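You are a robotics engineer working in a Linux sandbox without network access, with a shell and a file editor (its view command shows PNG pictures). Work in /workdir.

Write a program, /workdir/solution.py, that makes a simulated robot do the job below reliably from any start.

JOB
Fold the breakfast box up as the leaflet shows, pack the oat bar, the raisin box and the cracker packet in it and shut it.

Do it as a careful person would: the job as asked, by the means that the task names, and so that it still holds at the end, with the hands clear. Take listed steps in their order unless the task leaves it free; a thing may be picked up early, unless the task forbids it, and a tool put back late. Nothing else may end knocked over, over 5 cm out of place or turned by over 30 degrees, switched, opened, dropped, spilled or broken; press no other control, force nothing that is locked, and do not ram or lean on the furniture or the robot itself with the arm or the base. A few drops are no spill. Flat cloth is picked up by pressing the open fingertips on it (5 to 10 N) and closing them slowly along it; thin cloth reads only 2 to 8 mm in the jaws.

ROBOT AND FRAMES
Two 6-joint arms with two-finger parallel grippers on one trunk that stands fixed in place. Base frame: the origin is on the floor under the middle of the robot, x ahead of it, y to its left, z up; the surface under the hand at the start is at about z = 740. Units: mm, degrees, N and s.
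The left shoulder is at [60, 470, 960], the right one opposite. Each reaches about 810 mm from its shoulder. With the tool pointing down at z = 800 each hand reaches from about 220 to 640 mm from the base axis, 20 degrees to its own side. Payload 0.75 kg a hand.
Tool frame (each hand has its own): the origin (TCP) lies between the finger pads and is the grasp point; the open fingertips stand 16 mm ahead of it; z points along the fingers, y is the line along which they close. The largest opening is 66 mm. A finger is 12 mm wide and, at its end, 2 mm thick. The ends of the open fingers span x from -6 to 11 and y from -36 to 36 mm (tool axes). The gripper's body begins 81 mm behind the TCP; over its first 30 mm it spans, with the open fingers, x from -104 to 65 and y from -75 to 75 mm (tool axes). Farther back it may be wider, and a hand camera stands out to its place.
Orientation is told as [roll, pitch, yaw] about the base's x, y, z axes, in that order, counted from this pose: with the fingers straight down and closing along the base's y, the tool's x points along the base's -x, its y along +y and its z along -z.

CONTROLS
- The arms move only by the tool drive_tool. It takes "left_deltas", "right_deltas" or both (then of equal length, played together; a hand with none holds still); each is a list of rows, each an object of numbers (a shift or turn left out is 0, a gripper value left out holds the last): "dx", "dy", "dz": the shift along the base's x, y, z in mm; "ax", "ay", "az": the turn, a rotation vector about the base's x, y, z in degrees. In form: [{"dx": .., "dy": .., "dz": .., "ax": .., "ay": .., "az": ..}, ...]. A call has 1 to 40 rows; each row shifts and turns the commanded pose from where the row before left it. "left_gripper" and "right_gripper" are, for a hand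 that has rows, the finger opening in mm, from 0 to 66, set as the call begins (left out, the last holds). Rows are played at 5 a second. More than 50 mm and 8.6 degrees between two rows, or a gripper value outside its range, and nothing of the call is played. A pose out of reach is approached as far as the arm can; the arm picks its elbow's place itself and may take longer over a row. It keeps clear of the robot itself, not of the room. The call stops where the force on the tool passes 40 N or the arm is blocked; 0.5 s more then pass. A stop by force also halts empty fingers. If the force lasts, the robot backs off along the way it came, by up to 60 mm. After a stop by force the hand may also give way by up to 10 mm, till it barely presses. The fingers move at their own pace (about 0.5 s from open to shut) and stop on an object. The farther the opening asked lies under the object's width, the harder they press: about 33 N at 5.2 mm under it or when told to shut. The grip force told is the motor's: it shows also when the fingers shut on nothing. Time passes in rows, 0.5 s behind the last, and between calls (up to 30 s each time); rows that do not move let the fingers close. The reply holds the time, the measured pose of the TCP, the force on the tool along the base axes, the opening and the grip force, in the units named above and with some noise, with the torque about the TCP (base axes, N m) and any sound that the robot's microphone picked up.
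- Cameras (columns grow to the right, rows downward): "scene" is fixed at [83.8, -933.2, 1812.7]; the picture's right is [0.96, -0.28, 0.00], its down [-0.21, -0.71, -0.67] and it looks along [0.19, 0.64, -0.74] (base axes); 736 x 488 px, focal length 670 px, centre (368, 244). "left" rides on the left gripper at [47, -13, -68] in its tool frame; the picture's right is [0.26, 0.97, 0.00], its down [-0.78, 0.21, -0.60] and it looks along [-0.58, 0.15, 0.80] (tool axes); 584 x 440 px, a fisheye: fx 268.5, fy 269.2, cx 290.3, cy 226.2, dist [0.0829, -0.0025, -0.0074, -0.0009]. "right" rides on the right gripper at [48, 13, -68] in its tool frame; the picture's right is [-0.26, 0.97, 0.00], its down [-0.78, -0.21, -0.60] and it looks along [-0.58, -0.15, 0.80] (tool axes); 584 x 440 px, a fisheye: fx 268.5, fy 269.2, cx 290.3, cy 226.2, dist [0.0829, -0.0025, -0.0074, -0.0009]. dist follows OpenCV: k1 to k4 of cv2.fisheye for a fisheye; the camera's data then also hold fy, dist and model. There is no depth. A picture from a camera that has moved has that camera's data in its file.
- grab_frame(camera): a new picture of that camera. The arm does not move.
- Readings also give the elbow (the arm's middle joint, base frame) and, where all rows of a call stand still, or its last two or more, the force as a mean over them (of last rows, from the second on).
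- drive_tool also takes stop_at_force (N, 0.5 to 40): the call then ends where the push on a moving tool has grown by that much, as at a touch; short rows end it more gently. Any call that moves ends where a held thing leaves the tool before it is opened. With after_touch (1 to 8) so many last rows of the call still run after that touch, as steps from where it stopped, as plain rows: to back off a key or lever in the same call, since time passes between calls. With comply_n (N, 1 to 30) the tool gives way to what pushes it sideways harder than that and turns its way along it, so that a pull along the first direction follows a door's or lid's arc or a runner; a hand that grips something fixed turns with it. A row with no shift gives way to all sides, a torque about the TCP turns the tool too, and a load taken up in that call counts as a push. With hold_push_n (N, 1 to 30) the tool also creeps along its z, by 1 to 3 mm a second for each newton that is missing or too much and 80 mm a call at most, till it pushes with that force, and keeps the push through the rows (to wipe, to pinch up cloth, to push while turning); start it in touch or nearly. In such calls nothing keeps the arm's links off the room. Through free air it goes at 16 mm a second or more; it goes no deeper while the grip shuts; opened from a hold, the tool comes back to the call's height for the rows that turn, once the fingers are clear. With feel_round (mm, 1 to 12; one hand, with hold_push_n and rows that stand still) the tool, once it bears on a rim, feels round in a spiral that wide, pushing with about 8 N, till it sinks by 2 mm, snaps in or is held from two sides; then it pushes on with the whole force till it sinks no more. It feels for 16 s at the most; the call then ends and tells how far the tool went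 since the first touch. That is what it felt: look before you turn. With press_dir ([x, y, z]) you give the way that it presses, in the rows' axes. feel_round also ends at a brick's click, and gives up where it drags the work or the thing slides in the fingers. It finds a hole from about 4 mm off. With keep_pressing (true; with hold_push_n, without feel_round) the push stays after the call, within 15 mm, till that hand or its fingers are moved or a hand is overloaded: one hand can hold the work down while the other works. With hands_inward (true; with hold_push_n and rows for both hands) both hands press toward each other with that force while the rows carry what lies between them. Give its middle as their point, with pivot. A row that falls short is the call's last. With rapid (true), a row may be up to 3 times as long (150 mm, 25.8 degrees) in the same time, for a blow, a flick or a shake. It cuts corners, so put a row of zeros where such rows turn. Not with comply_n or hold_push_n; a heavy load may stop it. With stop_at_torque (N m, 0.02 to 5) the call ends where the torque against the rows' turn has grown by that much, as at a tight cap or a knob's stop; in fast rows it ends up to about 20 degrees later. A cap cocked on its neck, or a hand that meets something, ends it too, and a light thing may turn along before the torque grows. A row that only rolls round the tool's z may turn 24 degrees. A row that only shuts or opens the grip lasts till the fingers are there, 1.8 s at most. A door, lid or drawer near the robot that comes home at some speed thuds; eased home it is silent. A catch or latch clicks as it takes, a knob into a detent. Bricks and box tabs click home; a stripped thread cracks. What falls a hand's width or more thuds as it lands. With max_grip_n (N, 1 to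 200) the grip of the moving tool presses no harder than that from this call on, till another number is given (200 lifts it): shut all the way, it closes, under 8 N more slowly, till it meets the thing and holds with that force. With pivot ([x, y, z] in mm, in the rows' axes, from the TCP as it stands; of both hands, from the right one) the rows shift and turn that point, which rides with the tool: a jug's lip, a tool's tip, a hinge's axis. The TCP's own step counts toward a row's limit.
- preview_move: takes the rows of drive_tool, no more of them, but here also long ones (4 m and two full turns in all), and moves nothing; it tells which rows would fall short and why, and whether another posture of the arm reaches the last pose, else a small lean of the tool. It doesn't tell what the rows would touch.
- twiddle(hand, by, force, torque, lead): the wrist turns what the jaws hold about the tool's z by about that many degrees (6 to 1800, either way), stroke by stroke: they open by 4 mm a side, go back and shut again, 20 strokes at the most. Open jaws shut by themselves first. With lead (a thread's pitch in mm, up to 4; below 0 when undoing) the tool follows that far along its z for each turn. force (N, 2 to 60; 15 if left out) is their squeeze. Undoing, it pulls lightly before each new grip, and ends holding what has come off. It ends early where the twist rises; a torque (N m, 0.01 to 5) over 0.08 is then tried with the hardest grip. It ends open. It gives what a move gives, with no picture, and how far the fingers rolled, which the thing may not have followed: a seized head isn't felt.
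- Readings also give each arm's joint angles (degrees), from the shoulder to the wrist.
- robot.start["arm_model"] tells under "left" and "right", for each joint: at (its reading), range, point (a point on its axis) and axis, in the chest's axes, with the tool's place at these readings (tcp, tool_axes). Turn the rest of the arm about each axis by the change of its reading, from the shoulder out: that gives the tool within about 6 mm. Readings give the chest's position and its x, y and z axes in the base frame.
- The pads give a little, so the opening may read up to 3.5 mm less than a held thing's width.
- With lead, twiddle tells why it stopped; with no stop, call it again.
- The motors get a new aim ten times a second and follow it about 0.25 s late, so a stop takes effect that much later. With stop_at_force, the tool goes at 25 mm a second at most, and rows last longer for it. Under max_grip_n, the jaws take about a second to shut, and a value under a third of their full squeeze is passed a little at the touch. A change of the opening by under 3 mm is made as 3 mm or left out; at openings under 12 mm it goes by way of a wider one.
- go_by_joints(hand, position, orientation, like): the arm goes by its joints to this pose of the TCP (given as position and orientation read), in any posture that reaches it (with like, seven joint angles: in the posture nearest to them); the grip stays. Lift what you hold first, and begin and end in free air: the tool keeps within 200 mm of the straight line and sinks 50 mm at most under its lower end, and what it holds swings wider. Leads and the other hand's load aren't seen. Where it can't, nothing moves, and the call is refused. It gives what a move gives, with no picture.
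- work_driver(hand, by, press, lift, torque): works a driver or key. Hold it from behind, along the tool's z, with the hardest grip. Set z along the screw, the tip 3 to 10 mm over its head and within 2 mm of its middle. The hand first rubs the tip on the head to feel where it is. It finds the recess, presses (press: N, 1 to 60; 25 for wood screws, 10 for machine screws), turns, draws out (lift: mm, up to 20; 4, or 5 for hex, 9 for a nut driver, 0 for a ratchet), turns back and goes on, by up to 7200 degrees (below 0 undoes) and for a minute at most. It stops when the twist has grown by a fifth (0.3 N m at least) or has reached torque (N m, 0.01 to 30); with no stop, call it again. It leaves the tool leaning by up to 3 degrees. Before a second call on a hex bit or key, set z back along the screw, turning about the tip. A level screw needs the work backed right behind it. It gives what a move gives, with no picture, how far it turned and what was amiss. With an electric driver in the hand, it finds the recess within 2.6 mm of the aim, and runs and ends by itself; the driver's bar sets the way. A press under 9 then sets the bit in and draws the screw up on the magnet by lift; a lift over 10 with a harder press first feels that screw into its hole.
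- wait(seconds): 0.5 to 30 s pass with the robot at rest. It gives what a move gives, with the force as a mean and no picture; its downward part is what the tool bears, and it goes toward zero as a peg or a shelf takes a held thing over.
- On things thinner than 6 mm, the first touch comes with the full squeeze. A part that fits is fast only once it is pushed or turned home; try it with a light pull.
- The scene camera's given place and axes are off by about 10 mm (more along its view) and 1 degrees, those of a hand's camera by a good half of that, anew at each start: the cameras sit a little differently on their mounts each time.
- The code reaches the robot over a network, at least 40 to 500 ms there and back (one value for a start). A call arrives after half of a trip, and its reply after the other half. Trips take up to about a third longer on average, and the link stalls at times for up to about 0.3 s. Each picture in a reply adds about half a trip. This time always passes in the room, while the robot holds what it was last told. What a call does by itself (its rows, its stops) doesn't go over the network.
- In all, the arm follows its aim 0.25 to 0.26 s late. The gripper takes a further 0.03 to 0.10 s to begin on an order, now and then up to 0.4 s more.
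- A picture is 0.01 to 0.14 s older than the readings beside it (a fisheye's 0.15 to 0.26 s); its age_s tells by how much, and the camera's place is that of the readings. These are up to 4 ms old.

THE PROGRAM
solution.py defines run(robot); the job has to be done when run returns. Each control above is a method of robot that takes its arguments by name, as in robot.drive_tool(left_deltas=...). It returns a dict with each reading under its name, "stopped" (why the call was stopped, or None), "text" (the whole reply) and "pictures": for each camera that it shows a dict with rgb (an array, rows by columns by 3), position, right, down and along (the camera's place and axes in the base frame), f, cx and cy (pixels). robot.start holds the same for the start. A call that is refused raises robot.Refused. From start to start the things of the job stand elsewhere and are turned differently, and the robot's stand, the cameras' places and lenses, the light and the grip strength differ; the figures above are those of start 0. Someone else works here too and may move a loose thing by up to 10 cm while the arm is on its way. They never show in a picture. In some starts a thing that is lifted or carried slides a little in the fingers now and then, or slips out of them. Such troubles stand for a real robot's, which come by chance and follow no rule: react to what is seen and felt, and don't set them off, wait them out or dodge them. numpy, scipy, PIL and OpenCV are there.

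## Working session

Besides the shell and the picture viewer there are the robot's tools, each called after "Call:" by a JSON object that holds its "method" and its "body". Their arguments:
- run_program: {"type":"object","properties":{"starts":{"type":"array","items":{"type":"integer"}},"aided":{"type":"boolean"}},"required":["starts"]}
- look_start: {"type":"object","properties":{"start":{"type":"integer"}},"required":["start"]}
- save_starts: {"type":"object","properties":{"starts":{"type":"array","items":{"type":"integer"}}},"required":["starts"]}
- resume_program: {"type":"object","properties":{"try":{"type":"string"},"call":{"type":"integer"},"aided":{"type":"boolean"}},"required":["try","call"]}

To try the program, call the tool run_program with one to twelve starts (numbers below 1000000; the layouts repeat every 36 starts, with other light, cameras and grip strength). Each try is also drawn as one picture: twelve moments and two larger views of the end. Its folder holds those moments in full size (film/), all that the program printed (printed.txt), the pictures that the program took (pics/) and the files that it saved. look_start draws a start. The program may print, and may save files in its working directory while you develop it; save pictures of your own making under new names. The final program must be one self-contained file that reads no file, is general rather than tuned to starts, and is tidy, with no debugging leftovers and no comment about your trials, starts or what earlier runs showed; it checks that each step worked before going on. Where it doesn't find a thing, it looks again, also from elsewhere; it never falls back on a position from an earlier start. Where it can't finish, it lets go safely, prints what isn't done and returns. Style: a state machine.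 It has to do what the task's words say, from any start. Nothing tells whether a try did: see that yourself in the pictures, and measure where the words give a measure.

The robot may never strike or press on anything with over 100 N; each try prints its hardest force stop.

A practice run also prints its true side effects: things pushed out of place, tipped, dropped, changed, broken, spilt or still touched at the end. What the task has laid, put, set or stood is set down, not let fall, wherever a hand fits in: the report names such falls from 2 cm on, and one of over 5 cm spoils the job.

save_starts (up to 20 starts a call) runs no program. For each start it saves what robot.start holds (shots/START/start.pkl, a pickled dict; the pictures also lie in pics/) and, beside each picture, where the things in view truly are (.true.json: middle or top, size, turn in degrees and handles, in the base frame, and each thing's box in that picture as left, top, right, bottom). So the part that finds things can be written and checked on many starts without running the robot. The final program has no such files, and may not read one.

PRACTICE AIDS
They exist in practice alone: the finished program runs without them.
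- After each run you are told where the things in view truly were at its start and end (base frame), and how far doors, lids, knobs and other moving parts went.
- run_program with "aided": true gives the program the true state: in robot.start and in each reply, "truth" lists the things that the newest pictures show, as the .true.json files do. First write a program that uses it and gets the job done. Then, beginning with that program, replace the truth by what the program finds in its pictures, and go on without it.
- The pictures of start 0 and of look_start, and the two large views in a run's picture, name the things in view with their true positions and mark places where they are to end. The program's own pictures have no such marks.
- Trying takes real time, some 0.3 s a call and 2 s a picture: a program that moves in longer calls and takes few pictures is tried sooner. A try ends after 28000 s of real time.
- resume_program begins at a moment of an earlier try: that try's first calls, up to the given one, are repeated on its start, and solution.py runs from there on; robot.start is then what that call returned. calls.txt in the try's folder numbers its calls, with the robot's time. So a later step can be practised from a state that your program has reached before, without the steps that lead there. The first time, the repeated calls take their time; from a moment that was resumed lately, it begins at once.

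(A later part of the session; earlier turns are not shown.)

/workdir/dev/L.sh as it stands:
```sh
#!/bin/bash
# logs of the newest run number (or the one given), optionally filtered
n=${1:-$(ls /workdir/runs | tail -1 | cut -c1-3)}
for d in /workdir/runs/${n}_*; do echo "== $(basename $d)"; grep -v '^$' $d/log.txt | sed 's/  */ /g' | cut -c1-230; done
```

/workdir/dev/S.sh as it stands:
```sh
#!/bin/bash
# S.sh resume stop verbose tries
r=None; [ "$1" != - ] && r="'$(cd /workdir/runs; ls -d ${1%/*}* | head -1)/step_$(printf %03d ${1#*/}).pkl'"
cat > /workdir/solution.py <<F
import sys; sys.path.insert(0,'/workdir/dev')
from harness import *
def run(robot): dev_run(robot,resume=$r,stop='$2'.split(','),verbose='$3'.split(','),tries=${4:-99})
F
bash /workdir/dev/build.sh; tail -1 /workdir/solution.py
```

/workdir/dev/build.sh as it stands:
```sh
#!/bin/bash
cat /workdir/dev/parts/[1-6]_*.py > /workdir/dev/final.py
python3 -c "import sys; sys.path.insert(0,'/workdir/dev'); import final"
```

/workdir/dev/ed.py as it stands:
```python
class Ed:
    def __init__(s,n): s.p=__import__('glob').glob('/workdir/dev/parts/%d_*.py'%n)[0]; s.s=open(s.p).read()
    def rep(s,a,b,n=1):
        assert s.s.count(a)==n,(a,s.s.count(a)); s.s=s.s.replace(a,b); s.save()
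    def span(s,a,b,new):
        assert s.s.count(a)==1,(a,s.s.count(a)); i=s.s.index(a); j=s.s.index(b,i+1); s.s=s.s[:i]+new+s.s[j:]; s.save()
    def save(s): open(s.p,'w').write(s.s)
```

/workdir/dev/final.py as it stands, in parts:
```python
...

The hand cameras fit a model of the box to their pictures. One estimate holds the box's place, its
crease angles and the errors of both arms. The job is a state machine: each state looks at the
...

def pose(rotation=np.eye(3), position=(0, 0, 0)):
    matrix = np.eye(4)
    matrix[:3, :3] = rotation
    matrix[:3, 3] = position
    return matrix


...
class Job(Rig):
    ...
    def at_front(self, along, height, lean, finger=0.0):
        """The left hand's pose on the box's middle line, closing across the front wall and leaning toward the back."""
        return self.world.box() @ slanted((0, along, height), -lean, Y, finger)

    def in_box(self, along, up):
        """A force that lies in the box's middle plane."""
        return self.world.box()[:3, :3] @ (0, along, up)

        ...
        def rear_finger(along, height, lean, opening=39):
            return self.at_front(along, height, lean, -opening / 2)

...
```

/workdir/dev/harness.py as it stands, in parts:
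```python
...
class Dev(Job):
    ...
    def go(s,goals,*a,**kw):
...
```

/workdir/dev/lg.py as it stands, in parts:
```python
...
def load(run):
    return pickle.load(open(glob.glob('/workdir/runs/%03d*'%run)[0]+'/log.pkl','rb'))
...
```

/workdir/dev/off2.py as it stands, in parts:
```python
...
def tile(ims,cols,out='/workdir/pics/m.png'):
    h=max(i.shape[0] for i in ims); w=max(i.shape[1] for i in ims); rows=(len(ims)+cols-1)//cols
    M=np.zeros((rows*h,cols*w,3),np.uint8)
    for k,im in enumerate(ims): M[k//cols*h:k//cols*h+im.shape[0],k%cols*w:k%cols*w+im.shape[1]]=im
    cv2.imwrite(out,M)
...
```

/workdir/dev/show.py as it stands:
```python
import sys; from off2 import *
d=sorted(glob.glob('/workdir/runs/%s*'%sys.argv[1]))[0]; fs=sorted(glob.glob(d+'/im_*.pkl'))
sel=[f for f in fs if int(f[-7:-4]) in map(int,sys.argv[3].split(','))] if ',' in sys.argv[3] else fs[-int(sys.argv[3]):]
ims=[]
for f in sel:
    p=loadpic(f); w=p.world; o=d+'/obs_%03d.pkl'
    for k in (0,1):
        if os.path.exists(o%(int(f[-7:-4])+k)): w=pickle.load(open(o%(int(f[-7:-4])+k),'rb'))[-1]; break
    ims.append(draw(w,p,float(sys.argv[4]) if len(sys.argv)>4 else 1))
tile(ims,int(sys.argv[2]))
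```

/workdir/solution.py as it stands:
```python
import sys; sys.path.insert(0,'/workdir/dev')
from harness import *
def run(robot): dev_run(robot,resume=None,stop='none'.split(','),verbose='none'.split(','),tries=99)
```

```bash
cd /workdir; bash dev/L.sh 099 | awk '/start13/,/END/' | cut -c1-170; cd dev; python3 show.py 099_start13 3 73,180,205,207,228,229 0.7; ls ../runs/099_start13/im_* | sed 's/.*im_//;s/.pkl//' | tr '\n' ' '
```

```text
== 099_start13
FIND_BOX 0
MAKE_ROOM 12
 packets 14 oat [554 395 158]e[-0.9 7.7 -0.3] cra [615 116 160]e[1.8 6.6 -3.1] rai [468 216 218]e[0.2 4.0 -1.0]
 packets 16 oat [551 390 158]e[-3.6 3.3 0.3]
 packets 18 rai [466 215 218]e[-2.0 2.8 -1.3]
 > move_packet raisin box
 packets 21 rai [465 213 219]e[-3.5 1.3 -0.1]
 packets 30 rai [346 352 179]e[-4.0 1.9 -1.3]
MAKE_ROOM 30
LAY_OUT 30
 blank 33 t59 [476 -173 18.8] err [-2.5 2.1 0.0] 304/309
 > drag_blank
LAY_OUT 40
 blank 43 t80 [410 -71 5.4] err [-2.7 2.1 -0.1] 119/127
 > drag_blank
LAY_OUT 50
 blank 53 t99 [402 -59 1.8] err [-2.1 2.0 0.1] 98/101
 observe False 55 t103 [402 -59 1.8] err [-2.1 2.0 0.1] 15/15
 observe False 68 t133 [403 -58 1.8] err [-1.9 3.0 0.1] 12/12
SIDE_WALLS 68
 survey 71 t136 [403 -56 1.8] err [-1.7 4.9 0.1] 267/271
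 > nip right near side
PRINT Setback at the side walls: the box has been moved
 > let_go
SIDE_WALLS 77
 survey 80 t148 [403 -56 1.8] err [-1.9 5.1 0.1] 262/266
 > nip right near side
SIDE_WALLS 87
 survey 90 t167 [404 -57 1.9] err [-1.8 4.9 0.2] 262/266 ns 13/(14.1)
 > sweep near side
 STOP 114 stopped in row 1 (right hand): the force on the tool passed its limit at 40 N (the readings are from after the stop); the commanded pose is now the me
PRINT Setback at the side walls: stopped in row 1 (right hand): the force on the tool passed its limit at 40 N (the readings are from after the stop); the commanded pose 
 > let_go
SIDE_WALLS 118
 survey 121 t207 [426 -66 2.3] err [-1.8 5.0 0.3] 318/341 ns 95/(93.0) nfe -43/-41.2 nbe -41/-41.3
 > move_box
SIDE_WALLS 129
 survey 132 t230 [380 -53 0.5] err [-1.9 5.2 0.3] 282/293 ns 93/(89.5)
 > nip right far side
SIDE_WALLS 141
 survey 144 t252 [375 -57 0.0] err [-1.7 5.2 0.3] 255/266 fs 13/(13.9)
 > sweep far side
SIDE_WALLS 175
 survey 178 t293 [372 -57 -1.1] err [-1.5 5.6 0.3] 244/296 fs 93/(91.6) ffe -44/-40.4 fbe -39/-40.5
EARS 178
 > fold_ear right near near back ear
PRINT Setback at the ears: the box has been moved
 > let_go
EARS 184
 survey 187 t314 [373 -57 -1.1] err [-1.2 5.8 0.3] 266/315 nbe -39/-41.2
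 > fold_ear right near near back ear
 STOP 196 stopped in row 3 (right hand): the force on the tool passed its limit at 54 N (the readings are from after the stop); the commanded pose is now the me
PRINT Setback at the ears: stopped in row 3 (right hand): the force on the tool passed its limit at 54 N (the readings are from after the stop); the commanded pose is now
 > let_go
EARS 200
 survey 203 t353 [375 -36 2.6] err [-1.4 5.5 0.2] 276/313 nbe -45/-7.4
 > fold_ear right near near back ear
PRINT Setback at the ears: the box has been moved
 > let_go
EARS 209
 survey 212 t373 [375 -36 2.6] err [-1.4 5.6 0.2] 276/312 nbe -8/-7.4
 > fold_ear right near near back ear
EARS 226
 survey 229 t414 [377 -30 7.4] err [-1.5 5.7 0.2] 278/325 nbe 1/2.3
 > move_box
 > let_go
PRINT Gave up (setbacks at the ears: 3 tries). Not done: the ears, the front wall, moving the tray, the back wall, the lid's wings, the lid's flap, packing, shutting the 
END 235 t 428.4
002 003 005 006 008 009 011 012 014 016 018 021 030 032 033 035 042 043 045 052 053 055 056 058 059 061 062 064 065 067 068 070 071 073 079 080 089 090 092 120 121 123 131 132 134 143 144 146 177 178 180 186 187 202 203 205 211 212 228 229 231 
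```

```bash
cd /workdir/dev; python3 show.py 099_start13 3 73,180,205,177,178,228,229,203,202 0.8
```

```text
(no output)
```

View /workdir/pics/m.png

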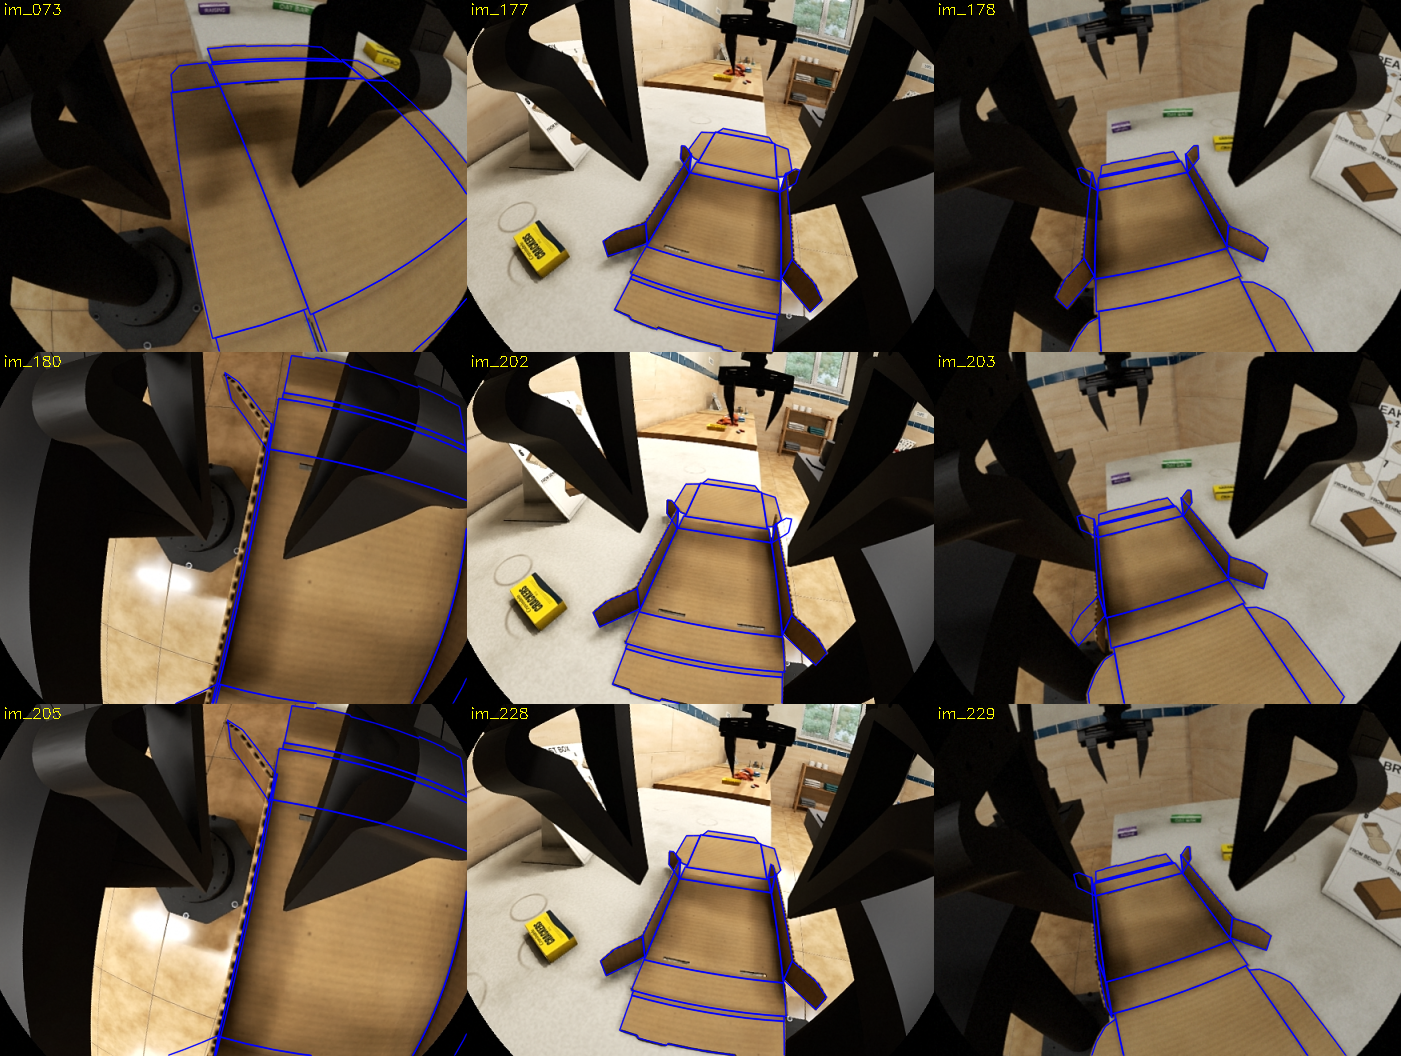

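```bash
cd /workdir/dev; cat > t36.py <<'E'
from off2 import *
ims=[]
for s in range(20):
    S=pickle.load(open(f'/workdir/shots/{s}/start.pkl','rb')); d=S['pictures']['scene']
    xs=np.arange(500,100,-2.5); ys=np.arange(600,-600,-2.5)
    P=np.stack([*np.meshgrid(xs,ys,indexing='ij'),np.full((len(xs),len(ys)),740.)],-1)-d['position']
    u=P@d['right']/(P@d['along'])*d['f']+d['cx']; v=P@d['down']/(P@d['along'])*d['f']+d['cy']
    im=cv2.remap(np.asarray(d['rgb'])[...,::-1].copy(),u.astype('f'),v.astype('f'),cv2.INTER_LINEAR)
    for x in (200,300): cv2.line(im,(0,int((500-x)/2.5)),(480,int((500-x)/2.5)),(0,0,255) if x==300 else (255,0,0),1)
    cv2.putText(im,str(s),(3,14),0,0.5,(0,255,255),1); ims.append(im)
tile(ims,3)
E
python3 t36.py
```

```text
(no output)
```

View /workdir/pics/m.png

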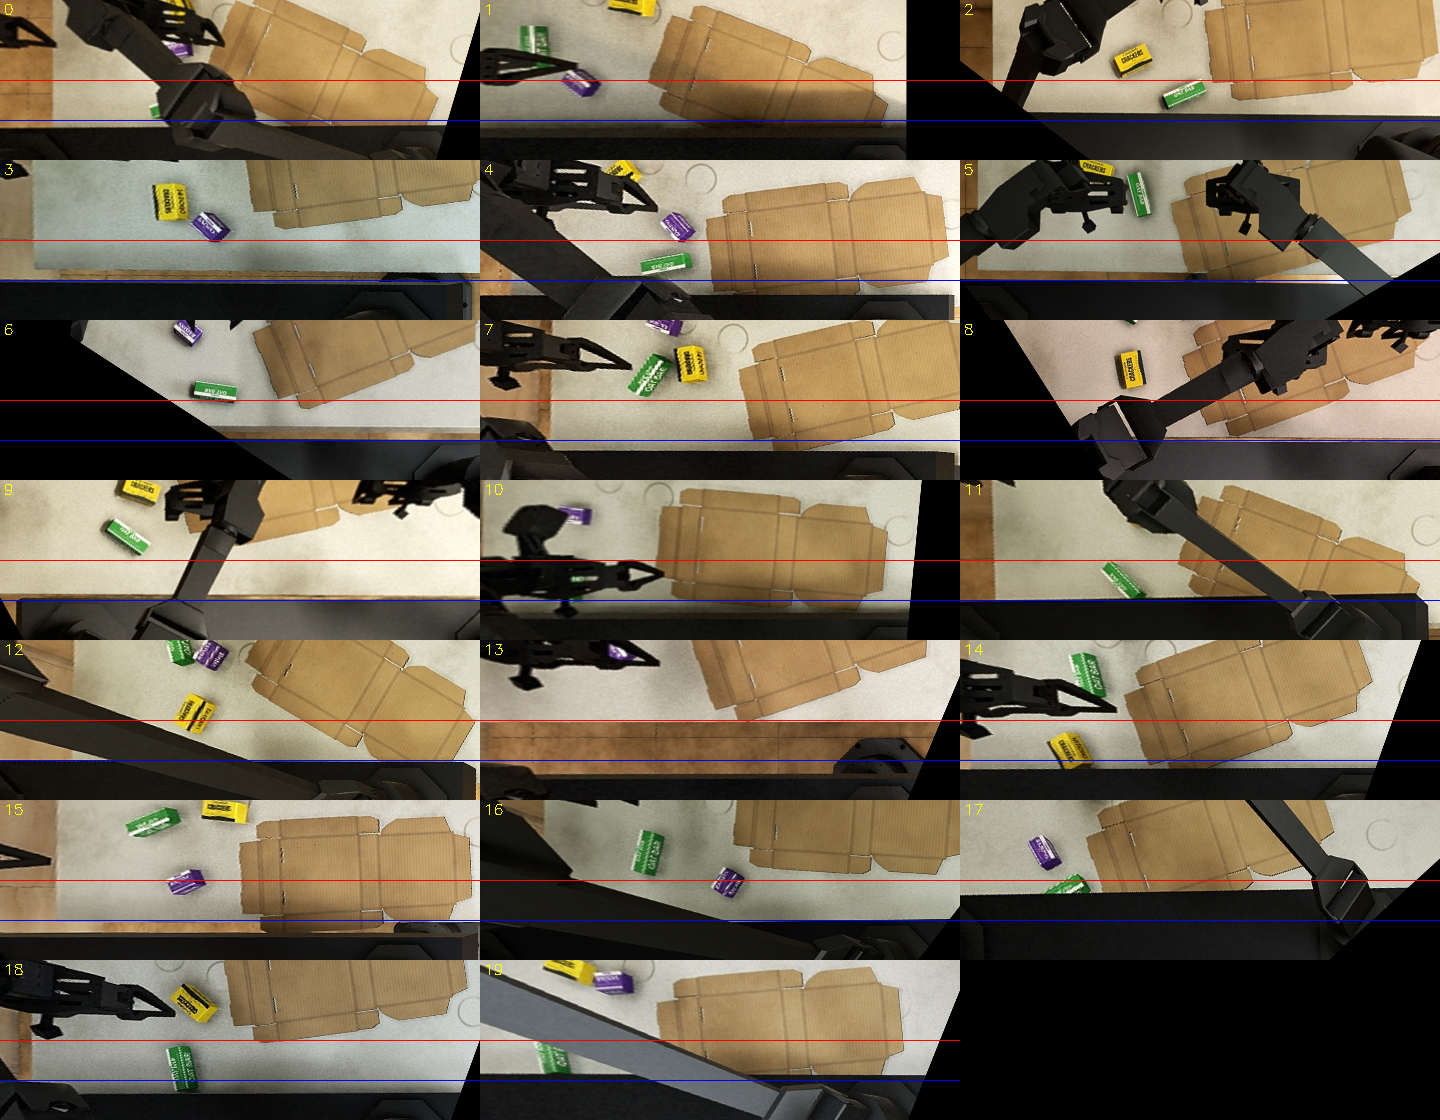

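```bash
cd /workdir; bash dev/L.sh 099 | awk '/start11/,/END/' | awk '/FRONT_WALL/,0' | head -14 | cut -c1-170; for s in 6 9 14 17; do bash dev/L.sh 099 | awk "/start$s\$/,/END/" | grep -A3 break_wall_top | grep survey| cut -c1-170; done; ls runs/099_start11/step_3*; bash dev/S.sh 099_start11/342 move_tray lock_front 3
```

```text
FRONT_WALL 303
 > move_box
FRONT_WALL 311
 survey 314 t609 [385 -47 -0.4] err [12.4 3.4 0.3] 272/302
 > nip left inner
FRONT_WALL 322
 survey 325 t634 [384 -48 -0.7] err [12.2 1.9 0.4] 268/291 inner 11/9.6
 > break_wall_top
FRONT_WALL 342
 survey 345 t681 [383 -47 -0.3] err [11.9 1.7 0.4] 285/319 front 28/28.9 top 53/53.4
 > lock_front
FRONT_WALL 360
 survey 363 t724 [381 -42 -1.0] err [12.8 2.7 0.2] 264/301 front 55/51.1 top 83/34.5 inner 115/77.0
 > lock_front
 survey 295 t577 [370 -56 -1.9] err [1.3 1.1 -0.5] 263/282 front 28/26.8 top 48/51.4
 survey 282 t506 [381 -46 0.4] err [-1.7 -2.5 -0.5] 266/287 front 35/35.3 top 41/41.4
 survey 311 t583 [382 -48 -0.5] err [4.9 -0.4 0.2] 252/268 front 33/33.1 top 51/52.3
 survey 309 t543 [380 -55 -1.2] err [-0.3 4.8 -0.2] 270/290 front 31/31.5 top 51/51.1
runs/099_start11/step_300.pkl
runs/099_start11/step_303.pkl
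runs/099_start11/step_311.pkl
runs/099_start11/step_322.pkl
runs/099_start11/step_342.pkl
runs/099_start11/step_360.pkl
runs/099_start11/step_375.pkl
runs/099_start11/step_394.pkl
def run(robot): dev_run(robot,resume='099_start11/step_342.pkl',stop='move_tray'.split(','),verbose='lock_front'.split(','),tries=3)
```

Call:
{"method": "resume_program", "body": {"try": "runs/099_start11", "call": 342, "aided": true}}

```text
start 11: the program ran to its end; ended at 687 s after 7 calls; force stops 0; side effects: none; picture: runs/100_start11/film.png
truly, at the start (base frame, mm): breakfast box middle [315.0, -186.0, 741.0], turned 159.0 degrees; oat bar middle [257.0, 163.0, 750.0], turned 43.0 degrees; breakfast box inside top [314.0, -188.0, 743.0], turned 159.0 degrees; raisin box middle [604.0, 107.0, 749.0], turned 114.0 degrees; cracker packet middle [414.0, 96.0, 750.0], turned -106.0 degrees; breakfast box left side middle [427.0, -231.0, 741.0], turned to 0.0 degrees (shut 90.0, open 0.0); breakfast box front wall middle [361.0, -69.0, 741.0], turned to -0.0 degrees (shut 90.0, open 0.0); breakfast box left front ear middle [473.0, -112.0, 741.0], turned to -0.0 degrees (shut 90.0, open 0.0); breakfast box wall top middle [371.0, -44.0, 741.0], turned to -0.0 degrees (shut 90.0, open 0.0); breakfast box inner wall middle [381.0, -19.0, 741.0], turned to 0.0 degrees (shut 90.0, open 0.0); breakfast box right side middle [202.0, -142.0, 741.0], turned to 0.0 degrees (shut 90.0, open 0.0); breakfast box back wall middle [269.0, -303.0, 741.0], turned to -0.0 degrees (shut 90.0, open 0.0); breakfast box right front ear middle [249.0, -24.0, 741.0], turned to -0.0 degrees (shut 90.0, open 0.0); breakfast box left back ear middle [381.0, -347.0, 741.0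], turned to 0.0 degrees (shut 90.0, open 0.0); leaflet middle [675.0, -209.0, 873.0], turned -102.0 degrees; breakfast box right back ear middle [157.0, -259.0, 741.0], turned to 0.0 degrees (shut 90.0, open 0.0)
truly, at the end (base frame, mm): breakfast box middle [371.0, -49.0, 741.0], turned 179.0 degrees; oat bar middle [355.0, 350.0, 750.0], turned 0.0 degrees; breakfast box inside top [371.0, -51.0, 743.0], turned 179.0 degrees; raisin box middle [604.0, 107.0, 749.0], turned 114.0 degrees; cracker packet middle [480.0, 339.0, 750.0], turned -4.0 degrees; breakfast box inner wall middle [372.0, 95.0, 795.0], turned to 8.2 degrees (shut 90.0, open 0.0); breakfast box wall top middle [372.0, 95.0, 768.0], turned to 53.4 degrees (shut 90.0, open 0.0); breakfast box lid middle [368.0, -295.0, 742.0], turned to -0.0 degrees (shut 90.0, open 0.0); breakfast box front wall middle [372.0, 74.0, 753.0], turned to 28.9 degrees (shut 90.0, open 0.0); breakfast box right back ear middle [300.0, -148.0, 766.0], turned to 88.1 degrees (shut 90.0, open 0.0); breakfast box left back ear middle [439.0, -149.0, 766.0], turned to 89.1 degrees (shut 90.0, open 0.0); breakfast box left front ear middle [439.0, 49.0, 766.0], turned to 89.6 degrees (shut 90.0, open 0.0); breakfast box back wall middle [369.0, -175.0, 742.0], turned to 0.0 degrees (shut 90.0, open 0.0); breakfast box right front ear middle [304.0, 51.0, 766.0], turned to 88.4 degrees (shut 90.0, open 0.0); breakfast box right lid wing middle [257.0, -298.0, 742.0], turned to 0.3 degrees (shut 90.0, open 0.0); breakfast box left lid wing middle [479.0, -300.0, 742.0], turned to 0.2 degrees (shut 90.0, open 0.0)
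truly, parts that move: breakfast box left side turns from 90 (shut) to 0 (open) degrees: 0 at the start, 0 to 161.1 on the way, 89.6 at the end; breakfast box front wall turns from 90 (shut) to 0 (open) degrees: -0 at the start, -0.2 to 76.1 on the way, 28.9 at the end; breakfast box left front ear turns from 90 (shut) to 0 (open) degrees: -0 at the start, -78.8 to 165.4 on the way, 89.6 at the end; breakfast box wall top turns from 90 (shut) to 0 (open) degrees: -0 at the start, -0.2 to 104.9 on the way, 53.4 at the end; breakfast box inner wall turns from 90 (shut) to 0 (open) degrees: 0 at the start, 0 to 31.4 on the way, 8.2 at the end; breakfast box right side turns from 90 (shut) to 0 (open) degrees: 0 at the start, 0 to 161.2 on the way, 88.9 at the end; breakfast box back wall turns from 90 (shut) to 0 (open) degrees: -0 at the start, -0.5 to 0.3 on the way, 0 at the end; breakfast box right front ear turns from 90 (shut) to 0 (open) degrees: -0 at the start, -78.9 to 164.8 on the way, 88.4 at the end
Gave up (front wall: 3 tries). Not done: the front wall, moving the tray, the back wall, the lid's wings, the lid's flap, packing, shutting the lid.
```

```bash
cd /workdir; bash dev/L.sh | cut -c1-170
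```

```text
== 100_start11
FRONT_WALL 342
 survey 345 t681 [383 -47 -0.2] err [12.0 2.0 0.5] 280/313 front 28/28.9 top 53/53.4
 > let_go
PRINT Gave up (front wall: 3 tries). Not done: the front wall, moving the tray, the back wall, the lid's wings, the lid's flap, packing, shutting the lid.
END 349 t 687.2
```

```bash
cd /workdir; bash dev/S.sh 099_start11/342 move_tray lock_front 4
```

```text
def run(robot): dev_run(robot,resume='099_start11/step_342.pkl',stop='move_tray'.split(','),verbose='lock_front'.split(','),tries=4)
```

Call:
{"method": "resume_program", "body": {"try": "runs/099_start11", "call": 342, "aided": true}}

```text
start 11: the program ran to its end; ended at 726 s after 21 calls; force stops 0; side effects: none; picture: runs/101_start11/film.png
truly, at the start (base frame, mm): breakfast box middle [315.0, -186.0, 741.0], turned 159.0 degrees; oat bar middle [257.0, 163.0, 750.0], turned 43.0 degrees; breakfast box inside top [314.0, -188.0, 743.0], turned 159.0 degrees; raisin box middle [604.0, 107.0, 749.0], turned 114.0 degrees; cracker packet middle [414.0, 96.0, 750.0], turned -106.0 degrees; breakfast box left side middle [427.0, -231.0, 741.0], turned to 0.0 degrees (shut 90.0, open 0.0); breakfast box front wall middle [361.0, -69.0, 741.0], turned to -0.0 degrees (shut 90.0, open 0.0); breakfast box left front ear middle [473.0, -112.0, 741.0], turned to -0.0 degrees (shut 90.0, open 0.0); breakfast box wall top middle [371.0, -44.0, 741.0], turned to -0.0 degrees (shut 90.0, open 0.0); breakfast box inner wall middle [381.0, -19.0, 741.0], turned to 0.0 degrees (shut 90.0, open 0.0); breakfast box right side middle [202.0, -142.0, 741.0], turned to 0.0 degrees (shut 90.0, open 0.0); breakfast box back wall middle [269.0, -303.0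, 741.0], turned to -0.0 degrees (shut 90.0, open 0.0); breakfast box right front ear middle [249.0, -24.0, 741.0], turned to -0.0 degrees (shut 90.0, open 0.0); breakfast box left back ear middle [381.0, -347.0, 741.0], turned to 0.0 degrees (shut 90.0, open 0.0); leaflet middle [675.0, -209.0, 873.0], turned -102.0 degrees; breakfast box right back ear middle [157.0, -259.0, 741.0], turned to 0.0 degrees (shut 90.0, open 0.0)
truly, at the end (base frame, mm): breakfast box middle [371.0, -49.0, 741.0], turned 179.0 degrees; oat bar middle [355.0, 350.0, 750.0], turned 0.0 degrees; breakfast box inside top [371.0, -51.0, 743.0], turned 179.0 degrees; raisin box middle [604.0, 107.0, 749.0], turned 114.0 degrees; cracker packet middle [480.0, 339.0, 750.0], turned -4.0 degrees; breakfast box wall top middle [372.0, 49.0, 790.0], turned to 79.9 degrees (shut 90.0, open 0.0); breakfast box front wall middle [372.0, 52.0, 766.0], turned to 89.5 degrees (shut 90.0, open 0.0); breakfast box inner wall middle [372.0, 45.0, 767.0], turned to 99.1 degrees (shut 90.0, open 0.0); breakfast box lid middle [368.0, -296.0, 741.0], turned to 0.0 degrees (shut 90.0, open 0.0); breakfast box left back ear middle [439.0, -149.0, 765.0], turned to 89.1 degrees (shut 90.0, open 0.0); breakfast box right back ear middle [300.0, -148.0, 765.0], turned to 88.1 degrees (shut 90.0, open 0.0); breakfast box back wall middle [369.0, -175.0, 741.0], turned to -0.0 degrees (shut 90.0, open 0.0); breakfast box left lid wing middle [479.0, -300.0, 742.0], turned to 0.2 degrees (shut 90.0, open 0.0); breakfast box right lid wing middle [257.0, -298.0, 742.0], turned to 0.3 degrees (shut 90.0, open 0.0); breakfast box lid flap middle [367.0, -412.0, 742.0], turned to 0.2 degrees (shut 90.0, open 0.0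); breakfast box left side middle [467.0, -51.0, 766.0], turned to 90.1 degrees (shut 90.0, open 0.0)
truly, parts that move: breakfast box left side turns from 90 (shut) to 0 (open) degrees: 0 at the start, 0 to 90.1 on the way, 90.1 at the end; breakfast box front wall turns from 90 (shut) to 0 (open) degrees: -0 at the start, -0 to 90.6 on the way, 89.5 at the end; breakfast box left front ear turns from 90 (shut) to 0 (open) degrees: -0 at the start, -0 to 90 on the way, 89.6 at the end; breakfast box wall top turns from 90 (shut) to 0 (open) degrees: -0 at the start, -0 to 97.6 on the way, 79.9 at the end; breakfast box inner wall turns from 90 (shut) to 0 (open) degrees: 0 at the start, 0 to 110 on the way, 99.1 at the end; breakfast box right side turns from 90 (shut) to 0 (open) degrees: 0 at the start, 0 to 90.1 on the way, 90.1 at the end; breakfast box back wall turns from 90 (shut) to 0 (open) degrees: -0 at the start, -0 to 0.2 on the way, -0 at the end; breakfast box right front ear turns from 90 (shut) to 0 (open) degrees: -0 at the start, -0 to 90 on the way, 89.6 at the end
```

```bash
cd /workdir; bash dev/L.sh | cut -c1-170; grep -l 'lock_front:' runs/*/log.txt | tail -3
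```

```text
== 101_start11
FRONT_WALL 342
 survey 345 t681 [383 -47 -0.3] err [12.2 1.9 0.4] 268/299 front 28/28.9 top 53/53.4
 > lock_front
 lock_front:7 350 l [1.5 179 99] e [1.4 -0.1 -0.9] F [2, -1, 4] w39 front=28.9 top=53.4 inner=8.2 371.0 -49.0
 lock_front:8 351 l [1.7 176 47] e [1.6 0.5 -0.8] F [1, -2, 3] w39 front=28.9 top=53.4 inner=8.2 371.0 -49.0
 lock_front:9 352 l [1.6 93 48] e [1.6 2.6 -0.7] F [-7, 9, 6] w39 front=80.1 top=70.1 inner=14.2 371.0 -49.0
 lock_front:11 353 l [0.5 86 28] e [0.6 1.1 -0.2] F [-6, 7, 6] w39 front=87.8 top=97.0 inner=28.6 371.0 -49.0
 lock_front:12 354 l [-1.0 90 15.7] e [-1.0 -2.3 1.8] F [-8, 11, 6] w39 front=88.5 top=97.6 inner=51.1 371.0 -49.0
 lock_front:13 355 l [0.2 101 18.0] e [0.2 -0.7 1.5] F [7, -10, -2] w13 front=90.5 top=70.1 inner=110.0 372.0 -49.0
 lock_front:15 356 l [0.7 99 17.2] e [0.7 1.6 3.2] F [5, -7, 8] w8 front=90.0 top=70.0 inner=110.0 372.0 -49.0
 TEXT 357 heard: click, click
 lock_front:16 357 l [1.0 101 16.3] e [1.1 2.3 1.8] F [-8, 15, 17] w12 front=90.6 top=80.2 inner=100.3 372.0 -49.0
 lock_front:17 358 l [-1.4 98 13.0] e [-1.3 0.0 -2.0] F [8, -12, -4] w30 front=89.5 top=79.9 inner=99.1 372.0 -48.0
 lock_front:18 359 l [-0.4 95 90] e [-0.4 -2.4 0.3] F [3, -4, -4] w60 front=89.5 top=79.9 inner=99.1 372.0 -48.0
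FRONT_WALL 360
 survey 363 t724 [383 -47 -0.3] err [12.3 1.8 0.4] 266/286 front 91/89.5 top 91/79.9 inner 98/99.1
END 363 t 724.8
runs/101_start11/log.txt
```

```bash
cd /workdir; sed -n 346,362p runs/099_start11/calls.txt | cut -c1-300; ls runs/099_start11/film | head -20
```

```text
346 690.4 s drive_tool
347 690.6 s grab_frame
348 692.5 s drive_tool
349 693.7 s drive_tool
350 698.2 s drive_tool
351 700.0 s drive_tool
352 702.5 s drive_tool
353 704.4 s drive_tool
354 706.5 s drive_tool
355 708.2 s drive_tool
356 710.3 s drive_tool
357 712.2 s drive_tool
358 713.9 s drive_tool
359 715.4 s drive_tool
360 716.9 s drive_tool
361 724.7 s drive_tool
362 725.0 s grab_frame
00_0s.png
01_40s.png
02_77s.png
03_124s.png
04_183s.png
05_262s.png
06_332s.png
07_467s.png
08_652s.png
09_815s.png
10_957s.png
11_1087s.png
```

```bash
cd /workdir; cat > solution.py <<'E'
import sys; sys.path.insert(0,'/workdir/dev')
from harness import *
def run(robot):
    r=robot.start
    r2=robot.grab_frame(camera='right')
    T={t['name']:t for t in r2['truth']}
    print(r['left_position'],r['left_width'],r['left_wrist_force'],[(k[14:],T[k]['now']) for k in T if k[14:] in('front wall','wall top','inner wall')],T['breakfast box']['centre'])
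E
```

```text
(no output)
```

Call:
{"method": "resume_program", "body": {"try": "runs/099_start11", "call": 354, "aided": true}}

```text
start 11: the program ran to its end; ended at 707 s after 1 calls; force stops 0; side effects: early box is still touched; early box front is still touched; early box inner is still touched; picture: runs/102_start11/film.png
truly, at the start (base frame, mm): breakfast box middle [315.0, -186.0, 741.0], turned 159.0 degrees; oat bar middle [257.0, 163.0, 750.0], turned 43.0 degrees; breakfast box inside top [314.0, -188.0, 743.0], turned 159.0 degrees; raisin box middle [604.0, 107.0, 749.0], turned 114.0 degrees; cracker packet middle [414.0, 96.0, 750.0], turned -106.0 degrees; breakfast box left side middle [427.0, -231.0, 741.0], turned to 0.0 degrees (shut 90.0, open 0.0); breakfast box front wall middle [361.0, -69.0, 741.0], turned to -0.0 degrees (shut 90.0, open 0.0); breakfast box left front ear middle [473.0, -112.0, 741.0], turned to -0.0 degrees (shut 90.0, open 0.0); breakfast box wall top middle [371.0, -44.0, 741.0], turned to -0.0 degrees (shut 90.0, open 0.0); breakfast box inner wall middle [381.0, -19.0, 741.0], turned to 0.0 degrees (shut 90.0, open 0.0); breakfast box right side middle [202.0, -142.0, 741.0], turned to 0.0 degrees (shut 90.0, open 0.0); breakfast box back wall middle [269.0, -303.0, 741.0], turned to -0.0 degrees (shut 90.0, open 0.0); breakfast box right front ear middle [249.0, -24.0, 741.0], turned to -0.0 degrees (shut 90.0, open 0.0); breakfast box left back ear middle [381.0, -347.0, 741.0], turned to 0.0 degrees (shut 90.0, open 0.0); leaflet middle [675.0, -209.0, 873.0], turned -102.0 degrees; breakfast box right back ear middle [157.0, -259.0, 741.0], turned to 0.0 degrees (shut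 90.0, open 0.0)
truly, at the end (base frame, mm): breakfast box middle [371.0, -47.0, 741.0], turned 180.0 degrees; oat bar middle [355.0, 350.0, 750.0], turned 0.0 degrees; breakfast box inside top [371.0, -49.0, 743.0], turned 180.0 degrees; raisin box middle [604.0, 107.0, 749.0], turned 114.0 degrees; cracker packet middle [480.0, 339.0, 750.0], turned -4.0 degrees; breakfast box inner wall middle [372.0, 34.0, 777.0], turned to 83.6 degrees (shut 90.0, open 0.0); breakfast box front wall middle [372.0, 55.0, 766.0], turned to 88.7 degrees (shut 90.0, open 0.0); breakfast box wall top middle [372.0, 53.0, 792.0], turned to 53.7 degrees (shut 90.0, open 0.0); breakfast box left front ear middle [439.0, 51.0, 766.0], turned to 89.5 degrees (shut 90.0, open 0.0); breakfast box right front ear middle [305.0, 52.0, 766.0], turned to 89.5 degrees (shut 90.0, open 0.0); breakfast box back wall middle [370.0, -173.0, 741.0], turned to 0.1 degrees (shut 90.0, open 0.0); breakfast box right back ear middle [301.0, -146.0, 765.0], turned to 88.1 degrees (shut 90.0, open 0.0); breakfast box left back ear middle [440.0, -146.0, 765.0], turned to 89.1 degrees (shut 90.0, open 0.0); breakfast box right side middle [275.0, -46.0, 766.0], turned to 90.0 degrees (shut 90.0, open 0.0); breakfast box left side middle [468.0, -48.0, 766.0], turned to 90.0 degrees (shut 90.0, open 0.0); breakfast box lid middle [369.0, -293.0, 742.0], turned to -0.1 degrees (shut 90.0, open 0.0)
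truly, parts that move: breakfast box left side turns from 90 (shut) to 0 (open) degrees: 0 at the start, 0 to 90 on the way, 90 at the end; breakfast box front wall turns from 90 (shut) to 0 (open) degrees: -0 at the start, -0 to 88.7 on the way, 88.7 at the end; breakfast box left front ear turns from 90 (shut) to 0 (open) degrees: -0 at the start, -0 to 89.6 on the way, 89.5 at the end; breakfast box wall top turns from 90 (shut) to 0 (open) degrees: -0 at the start, -0 to 97.2 on the way, 53.7 at the end; breakfast box inner wall turns from 90 (shut) to 0 (open) degrees: 0 at the start, 0 to 83.6 on the way, 83.6 at the end; breakfast box right side turns from 90 (shut) to 0 (open) degrees: 0 at the start, 0 to 90 on the way, 90 at the end; breakfast box back wall turns from 90 (shut) to 0 (open) degrees: -0 at the start, -0 to 0.2 on the way, 0.1 at the end; breakfast box right front ear turns from 90 (shut) to 0 (open) degrees: -0 at the start, -0 to 89.5 on the way, 89.5 at the end
[378.3, 45.0, 768.7] 44.5 [-9.6, 13.9, 3.7] [('inner wall', 62.0), ('front wall', 87.2), ('wall top', 73.7)] [371.0, -47.0, 741.0]
```

```bash
cd /workdir/dev; python3 - <<'E'
from ed import Ed
j=Ed(6)
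j.span('''        self.go({"left": [rear_finger(70, 18, -7.5)''','''        self.go({"left": rear_finger(93, 14, 0, 9)}''','''        self.go({"left": rear_finger(70.5, 19, -12)}, push={"left": self.in_box(1, -5)}, step=6)
        self.go({"left": self.at_front(102, 16, -15)}, grip={"left": 0}, push={"left": -2 * Z}, rest=4, step=14)
''')
E
bash S.sh 099_start11/360 move_tray lock_front 6
```

```text
def run(robot): dev_run(robot,resume='099_start11/step_360.pkl',stop='move_tray'.split(','),verbose='lock_front'.split(','),tries=6)
```

Call:
{"method": "resume_program", "body": {"try": "runs/099_start11", "call": 360, "aided": true}}

```text
start 11: the program ran to its end; ended at 812 s after 41 calls; force stops 1, the hardest at 40 N; side effects: none; picture: runs/103_start11/film.png
truly, at the start (base frame, mm): breakfast box middle [315.0, -186.0, 741.0], turned 159.0 degrees; oat bar middle [257.0, 163.0, 750.0], turned 43.0 degrees; breakfast box inside top [314.0, -188.0, 743.0], turned 159.0 degrees; raisin box middle [604.0, 107.0, 749.0], turned 114.0 degrees; cracker packet middle [414.0, 96.0, 750.0], turned -106.0 degrees; breakfast box left side middle [427.0, -231.0, 741.0], turned to 0.0 degrees (shut 90.0, open 0.0); breakfast box front wall middle [361.0, -69.0, 741.0], turned to -0.0 degrees (shut 90.0, open 0.0); breakfast box left front ear middle [473.0, -112.0, 741.0], turned to -0.0 degrees (shut 90.0, open 0.0); breakfast box wall top middle [371.0, -44.0, 741.0], turned to -0.0 degrees (shut 90.0, open 0.0); breakfast box inner wall middle [381.0, -19.0, 741.0], turned to 0.0 degrees (shut 90.0, open 0.0); breakfast box right side middle [202.0, -142.0, 741.0], turned to 0.0 degrees (shut 90.0, open 0.0); breakfast box back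 wall middle [269.0, -303.0, 741.0], turned to -0.0 degrees (shut 90.0, open 0.0); breakfast box right front ear middle [249.0, -24.0, 741.0], turned to -0.0 degrees (shut 90.0, open 0.0); breakfast box left back ear middle [381.0, -347.0, 741.0], turned to 0.0 degrees (shut 90.0, open 0.0); leaflet middle [675.0, -209.0, 873.0], turned -102.0 degrees; breakfast box right back ear middle [157.0, -259.0, 741.0], turned to 0.0 degrees (shut 90.0, open 0.0)
truly, at the end (base frame, mm): breakfast box middle [374.0, -45.0, 741.0], turned 178.0 degrees; oat bar middle [355.0, 350.0, 750.0], turned 0.0 degrees; breakfast box inside top [373.0, -47.0, 743.0], turned 178.0 degrees; raisin box middle [604.0, 107.0, 749.0], turned 114.0 degrees; cracker packet middle [480.0, 339.0, 750.0], turned -4.0 degrees; breakfast box wall top middle [377.0, 86.0, 783.0], turned to 38.8 degrees (shut 90.0, open 0.0); breakfast box inner wall middle [377.0, 63.0, 791.0], turned to 77.1 degrees (shut 90.0, open 0.0); breakfast box front wall middle [377.0, 72.0, 761.0], turned to 52.0 degrees (shut 90.0, open 0.0); breakfast box lid middle [366.0, -291.0, 742.0], turned to -0.0 degrees (shut 90.0, open 0.0); breakfast box right back ear middle [301.0, -142.0, 766.0], turned to 88.0 degrees (shut 90.0, open 0.0); breakfast box left back ear middle [440.0, -146.0, 766.0], turned to 89.0 degrees (shut 90.0, open 0.0); breakfast box right front ear middle [309.0, 56.0, 766.0], turned to 88.4 degrees (shut 90.0, open 0.0); breakfast box left front ear middle [444.0, 52.0, 766.0], turned to 88.9 degrees (shut 90.0, open 0.0); breakfast box back wall middle [370.0, -171.0, 742.0], turned to 0.0 degrees (shut 90.0, open 0.0); breakfast box left lid wing middle [477.0, -298.0, 742.0], turned to 0.2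 degrees (shut 90.0, open 0.0); breakfast box right lid wing middle [255.0, -291.0, 742.0], turned to 0.2 degrees (shut 90.0, open 0.0)
truly, parts that move: breakfast box left side turns from 90 (shut) to 0 (open) degrees: 0 at the start, 0 to 90 on the way, 89.8 at the end; breakfast box front wall turns from 90 (shut) to 0 (open) degrees: -0 at the start, -0 to 91.1 on the way, 52 at the end; breakfast box left front ear turns from 90 (shut) to 0 (open) degrees: -0 at the start, -0 to 106.2 on the way, 88.9 at the end; breakfast box wall top turns from 90 (shut) to 0 (open) degrees: -0 at the start, -0 to 87.4 on the way, 38.8 at the end; breakfast box inner wall turns from 90 (shut) to 0 (open) degrees: 0 at the start, 0 to 142.3 on the way, 77.1 at the end; breakfast box right side turns from 90 (shut) to 0 (open) degrees: 0 at the start, 0 to 90 on the way, 89.7 at the end; breakfast box back wall turns from 90 (shut) to 0 (open) degrees: -0 at the start, -0.9 to 1 on the way, 0 at the end; breakfast box right front ear turns from 90 (shut) to 0 (open) degrees: -0 at the start, -0 to 106.1 on the way, 88.4 at the end
Setback at the front wall: stopped in row 6 (left hand): the force on the tool passed its limit at 40 N (the readings are from after the stop); the commanded pose is now the measured one
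Gave up (front wall: 6 tries). Not done: the front wall, moving the tray, the back wall, the lid's wings, the lid's flap, packing, shutting the lid.
```

```bash
cd /workdir; bash dev/L.sh | cut -c1-170
```

```text
== 103_start11
FRONT_WALL 360
 survey 363 t724 [381 -42 -1.0] err [13.1 2.5 0.2] 254/295 front 55/51.1 top 83/34.5 inner 115/77.0
 > lock_front
 lock_front:7 368 l [0.2 178 100] e [0.1 -0.7 -0.2] F [2, 0, 3] w39 front=51.1 top=34.5 inner=77.0 369.0 -44.0
 lock_front:8 369 l [-0.6 174 47] e [-0.6 -1.0 -0.6] F [2, -1, 3] w39 front=51.1 top=34.5 inner=77.0 369.0 -43.0
 lock_front:9 370 l [1.0 86 62] e [0.9 -4.1 12.8] F [-14, 17, 21] w38 front=91.0 top=34.5 inner=77.0 369.0 -43.0
 STOP 371 stopped in row 6 (left hand): the force on the tool passed its limit at 40 N (the readings are from after the stop); the commanded pose is now the mea
PRINT Setback at the front wall: stopped in row 6 (left hand): the force on the tool passed its limit at 40 N (the readings are from after the stop); the commanded pose i
 > let_go
FRONT_WALL 375
 survey 379 t763 [386 -41 -1.3] err [12.0 3.2 0.4] 294/320 front 51/51.8 top 58/34.5 inner 54/75.6
 > lock_front
 lock_front:7 384 l [1.1 179 99] e [1.0 -0.3 -0.7] F [2, -1, 4] w39 front=51.8 top=34.5 inner=75.6 374.0 -43.0
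 lock_front:8 385 l [-0.5 175 47] e [-0.5 -0.6 -1.4] F [1, -1, 3] w39 front=51.8 top=34.5 inner=75.6 374.0 -43.0
 lock_front:9 386 l [-0.5 90 46] e [-0.5 -0.0 -2.7] F [-5, 7, 5] w39 front=83.2 top=34.5 inner=75.6 374.0 -43.0
 lock_front:11 387 l [-1.2 86 24] e [-1.1 0.7 -4.0] F [-5, 6, 3] w39 front=83.5 top=41.9 inner=94.7 374.0 -43.0
 lock_front:12 388 l [-3.5 91 16.0] e [-3.3 1.4 -7.1] F [-9, 11, 2] w37 front=86.3 top=36.9 inner=107.7 375.0 -43.0
 lock_front:13 389 l [-0.9 101 15.4] e [-0.8 -1.2 -0.6] F [1, 0, 6] w13 front=90.6 top=58.8 inner=120.6 375.0 -43.0
 lock_front:14 390 l [-0.9 98 14.5] e [-0.9 0.0 0.5] F [5, -7, 7] w8 front=90.5 top=59.1 inner=120.3 375.0 -43.0
 lock_front:15 391 l [-0.8 100 13.5] e [-0.5 1.0 -1.1] F [-10, 16, 18] w13 front=90.6 top=61.1 inner=118.4 375.0 -43.0
 lock_front:16 392 l [-4.0 94 11.7] e [-4.0 -4.0 -3.3] F [10, -13, -4] w30 front=88.3 top=55.6 inner=104.4 375.0 -43.0
 lock_front:17 393 l [-0.1 96 86] e [-0.1 -2.3 -4.4] F [0, -1, -5] w60 front=52.2 top=38.8 inner=77.1 375.0 -43.0
FRONT_WALL 394
 survey 397 t805 [386 -42 -1.3] err [11.5 3.4 0.6] 272/301 front 51/52.0 top 65/38.8 inner 95/77.1
 > let_go
PRINT Gave up (front wall: 6 tries). Not done: the front wall, moving the tray, the back wall, the lid's wings, the lid's flap, packing, shutting the lid.
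END 401 t 811.7
```

```bash
cd /workdir; bash dev/L.sh 099 | awk '/start6/,/END/' | awk '/PACK 502/,/PACK 545/' | cut -c1-200; sed -n 505,530p runs/099_start6/calls.txt | tr '\n' ';'; cat dev/t28.py | head -30; bash dev/L.sh 099 | awk '/start14/,/END/' | awk '/PACK 535/,/PACK 567/' | cut -c1-200
```

```text
PACK 502
 survey 505 t965 [373 170 -1.1] err [1.1 -0.2 -0.1] 215/242
 packets 507 cra [631 78 299]e[5.7 -0.6 -1.0]
 > move_packet cracker packet
 > nudge_packet cracker packet
PRINT Setback at packing: the left hand cannot reach its goal
 > let_go
 TEXT 514 left hand out of reach, approached as far as the arm can: row 1 (row 1: the arm can't take that pose from this posture; short by 8.0 mm and 2.0 degrees)
PACK 516
 survey 517 t991 [373 170 -1.1] err [48 -25 -21] 215/242
PRINT Setback at packing: the left hand fell short
 > let_go
PACK 521
 survey 526 t1000 [325 199 18.8] err [0.4 3.6 -1.2] 176/200 nw 99/92.7
 packets 528 oat [351 147 197]e[4.5 1.3 -0.3] cra [496 245 -74]e[7.6 2.5 1.0]
PACK 528
 survey 531 t1010 [326 194 19.7] err [0.7 -1.2 -0.3] 223/255 ns 95/(90.8)
 packets 533 cra [491 242 285]e[2.6 -0.3 0.2]
 > move_packet cracker packet
 packets 536 cra [490 242 285]e[2.3 -0.3 0.3]
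 packets 545 cra [287 210 288]e[4.3 0.2 -2.0]
PACK 545
505 966.2 s grab_frame;506 971.1 s drive_tool;507 971.4 s grab_frame;508 974.4 s drive_tool;509 975.9 s drive_tool;510 977.2 s drive_tool;511 978.4 s drive_tool;512 982.5 s drive_tool;513 983.7 s drive_tool;514 984.6 s drive_tool;515 985.5 s drive_tool;516 986.9 s drive_tool;517 991.6 s drive_tool;518 992.6 s drive_tool;519 994.5 s drive_tool;520 995.4 s drive_tool;521 996.8 s drive_tool;522 998.5 s drive_tool;523 999.7 s drive_tool;524 1000.8 s drive_tool;525 1001.1 s grab_frame;526 1001.4 s grab_frame;527 1006.4 s drive_tool;528 1006.6 s grab_frame;529 1010.8 s drive_tool;530 1011.0 s grab_frame;from off2 import *
class R: 
    start=pickle.load(open(sorted(glob.glob('/workdir/shots/*/start.pkl'))[0],'rb'))
def job(step=None):
    J=Job(R)
    if step: J.__dict__.update(pickle.load(open('/workdir/runs/'+step,'rb'))[0])
    return J
if __name__=='__main__':
  for st in (None,'087_start1/step_356.pkl'):
    J=job(st)
    if not st: J.world.x[World.BOX]=LID_PLACE
    print(st,J.world.place())
    for e in (-1,1):
        for p in ((-400,110),(-400,25),(-355,9),(-314,7),(-450,60)): print(e,p,J.joints('right',J.rod((120*e,*p),50)))
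        for a in (0,22): print('pin',e,a,J.joints('left',J.pin_pose((52*e,-262),a)),J.joints('left',J.pin_pose((-45*e,-228),a)))
```

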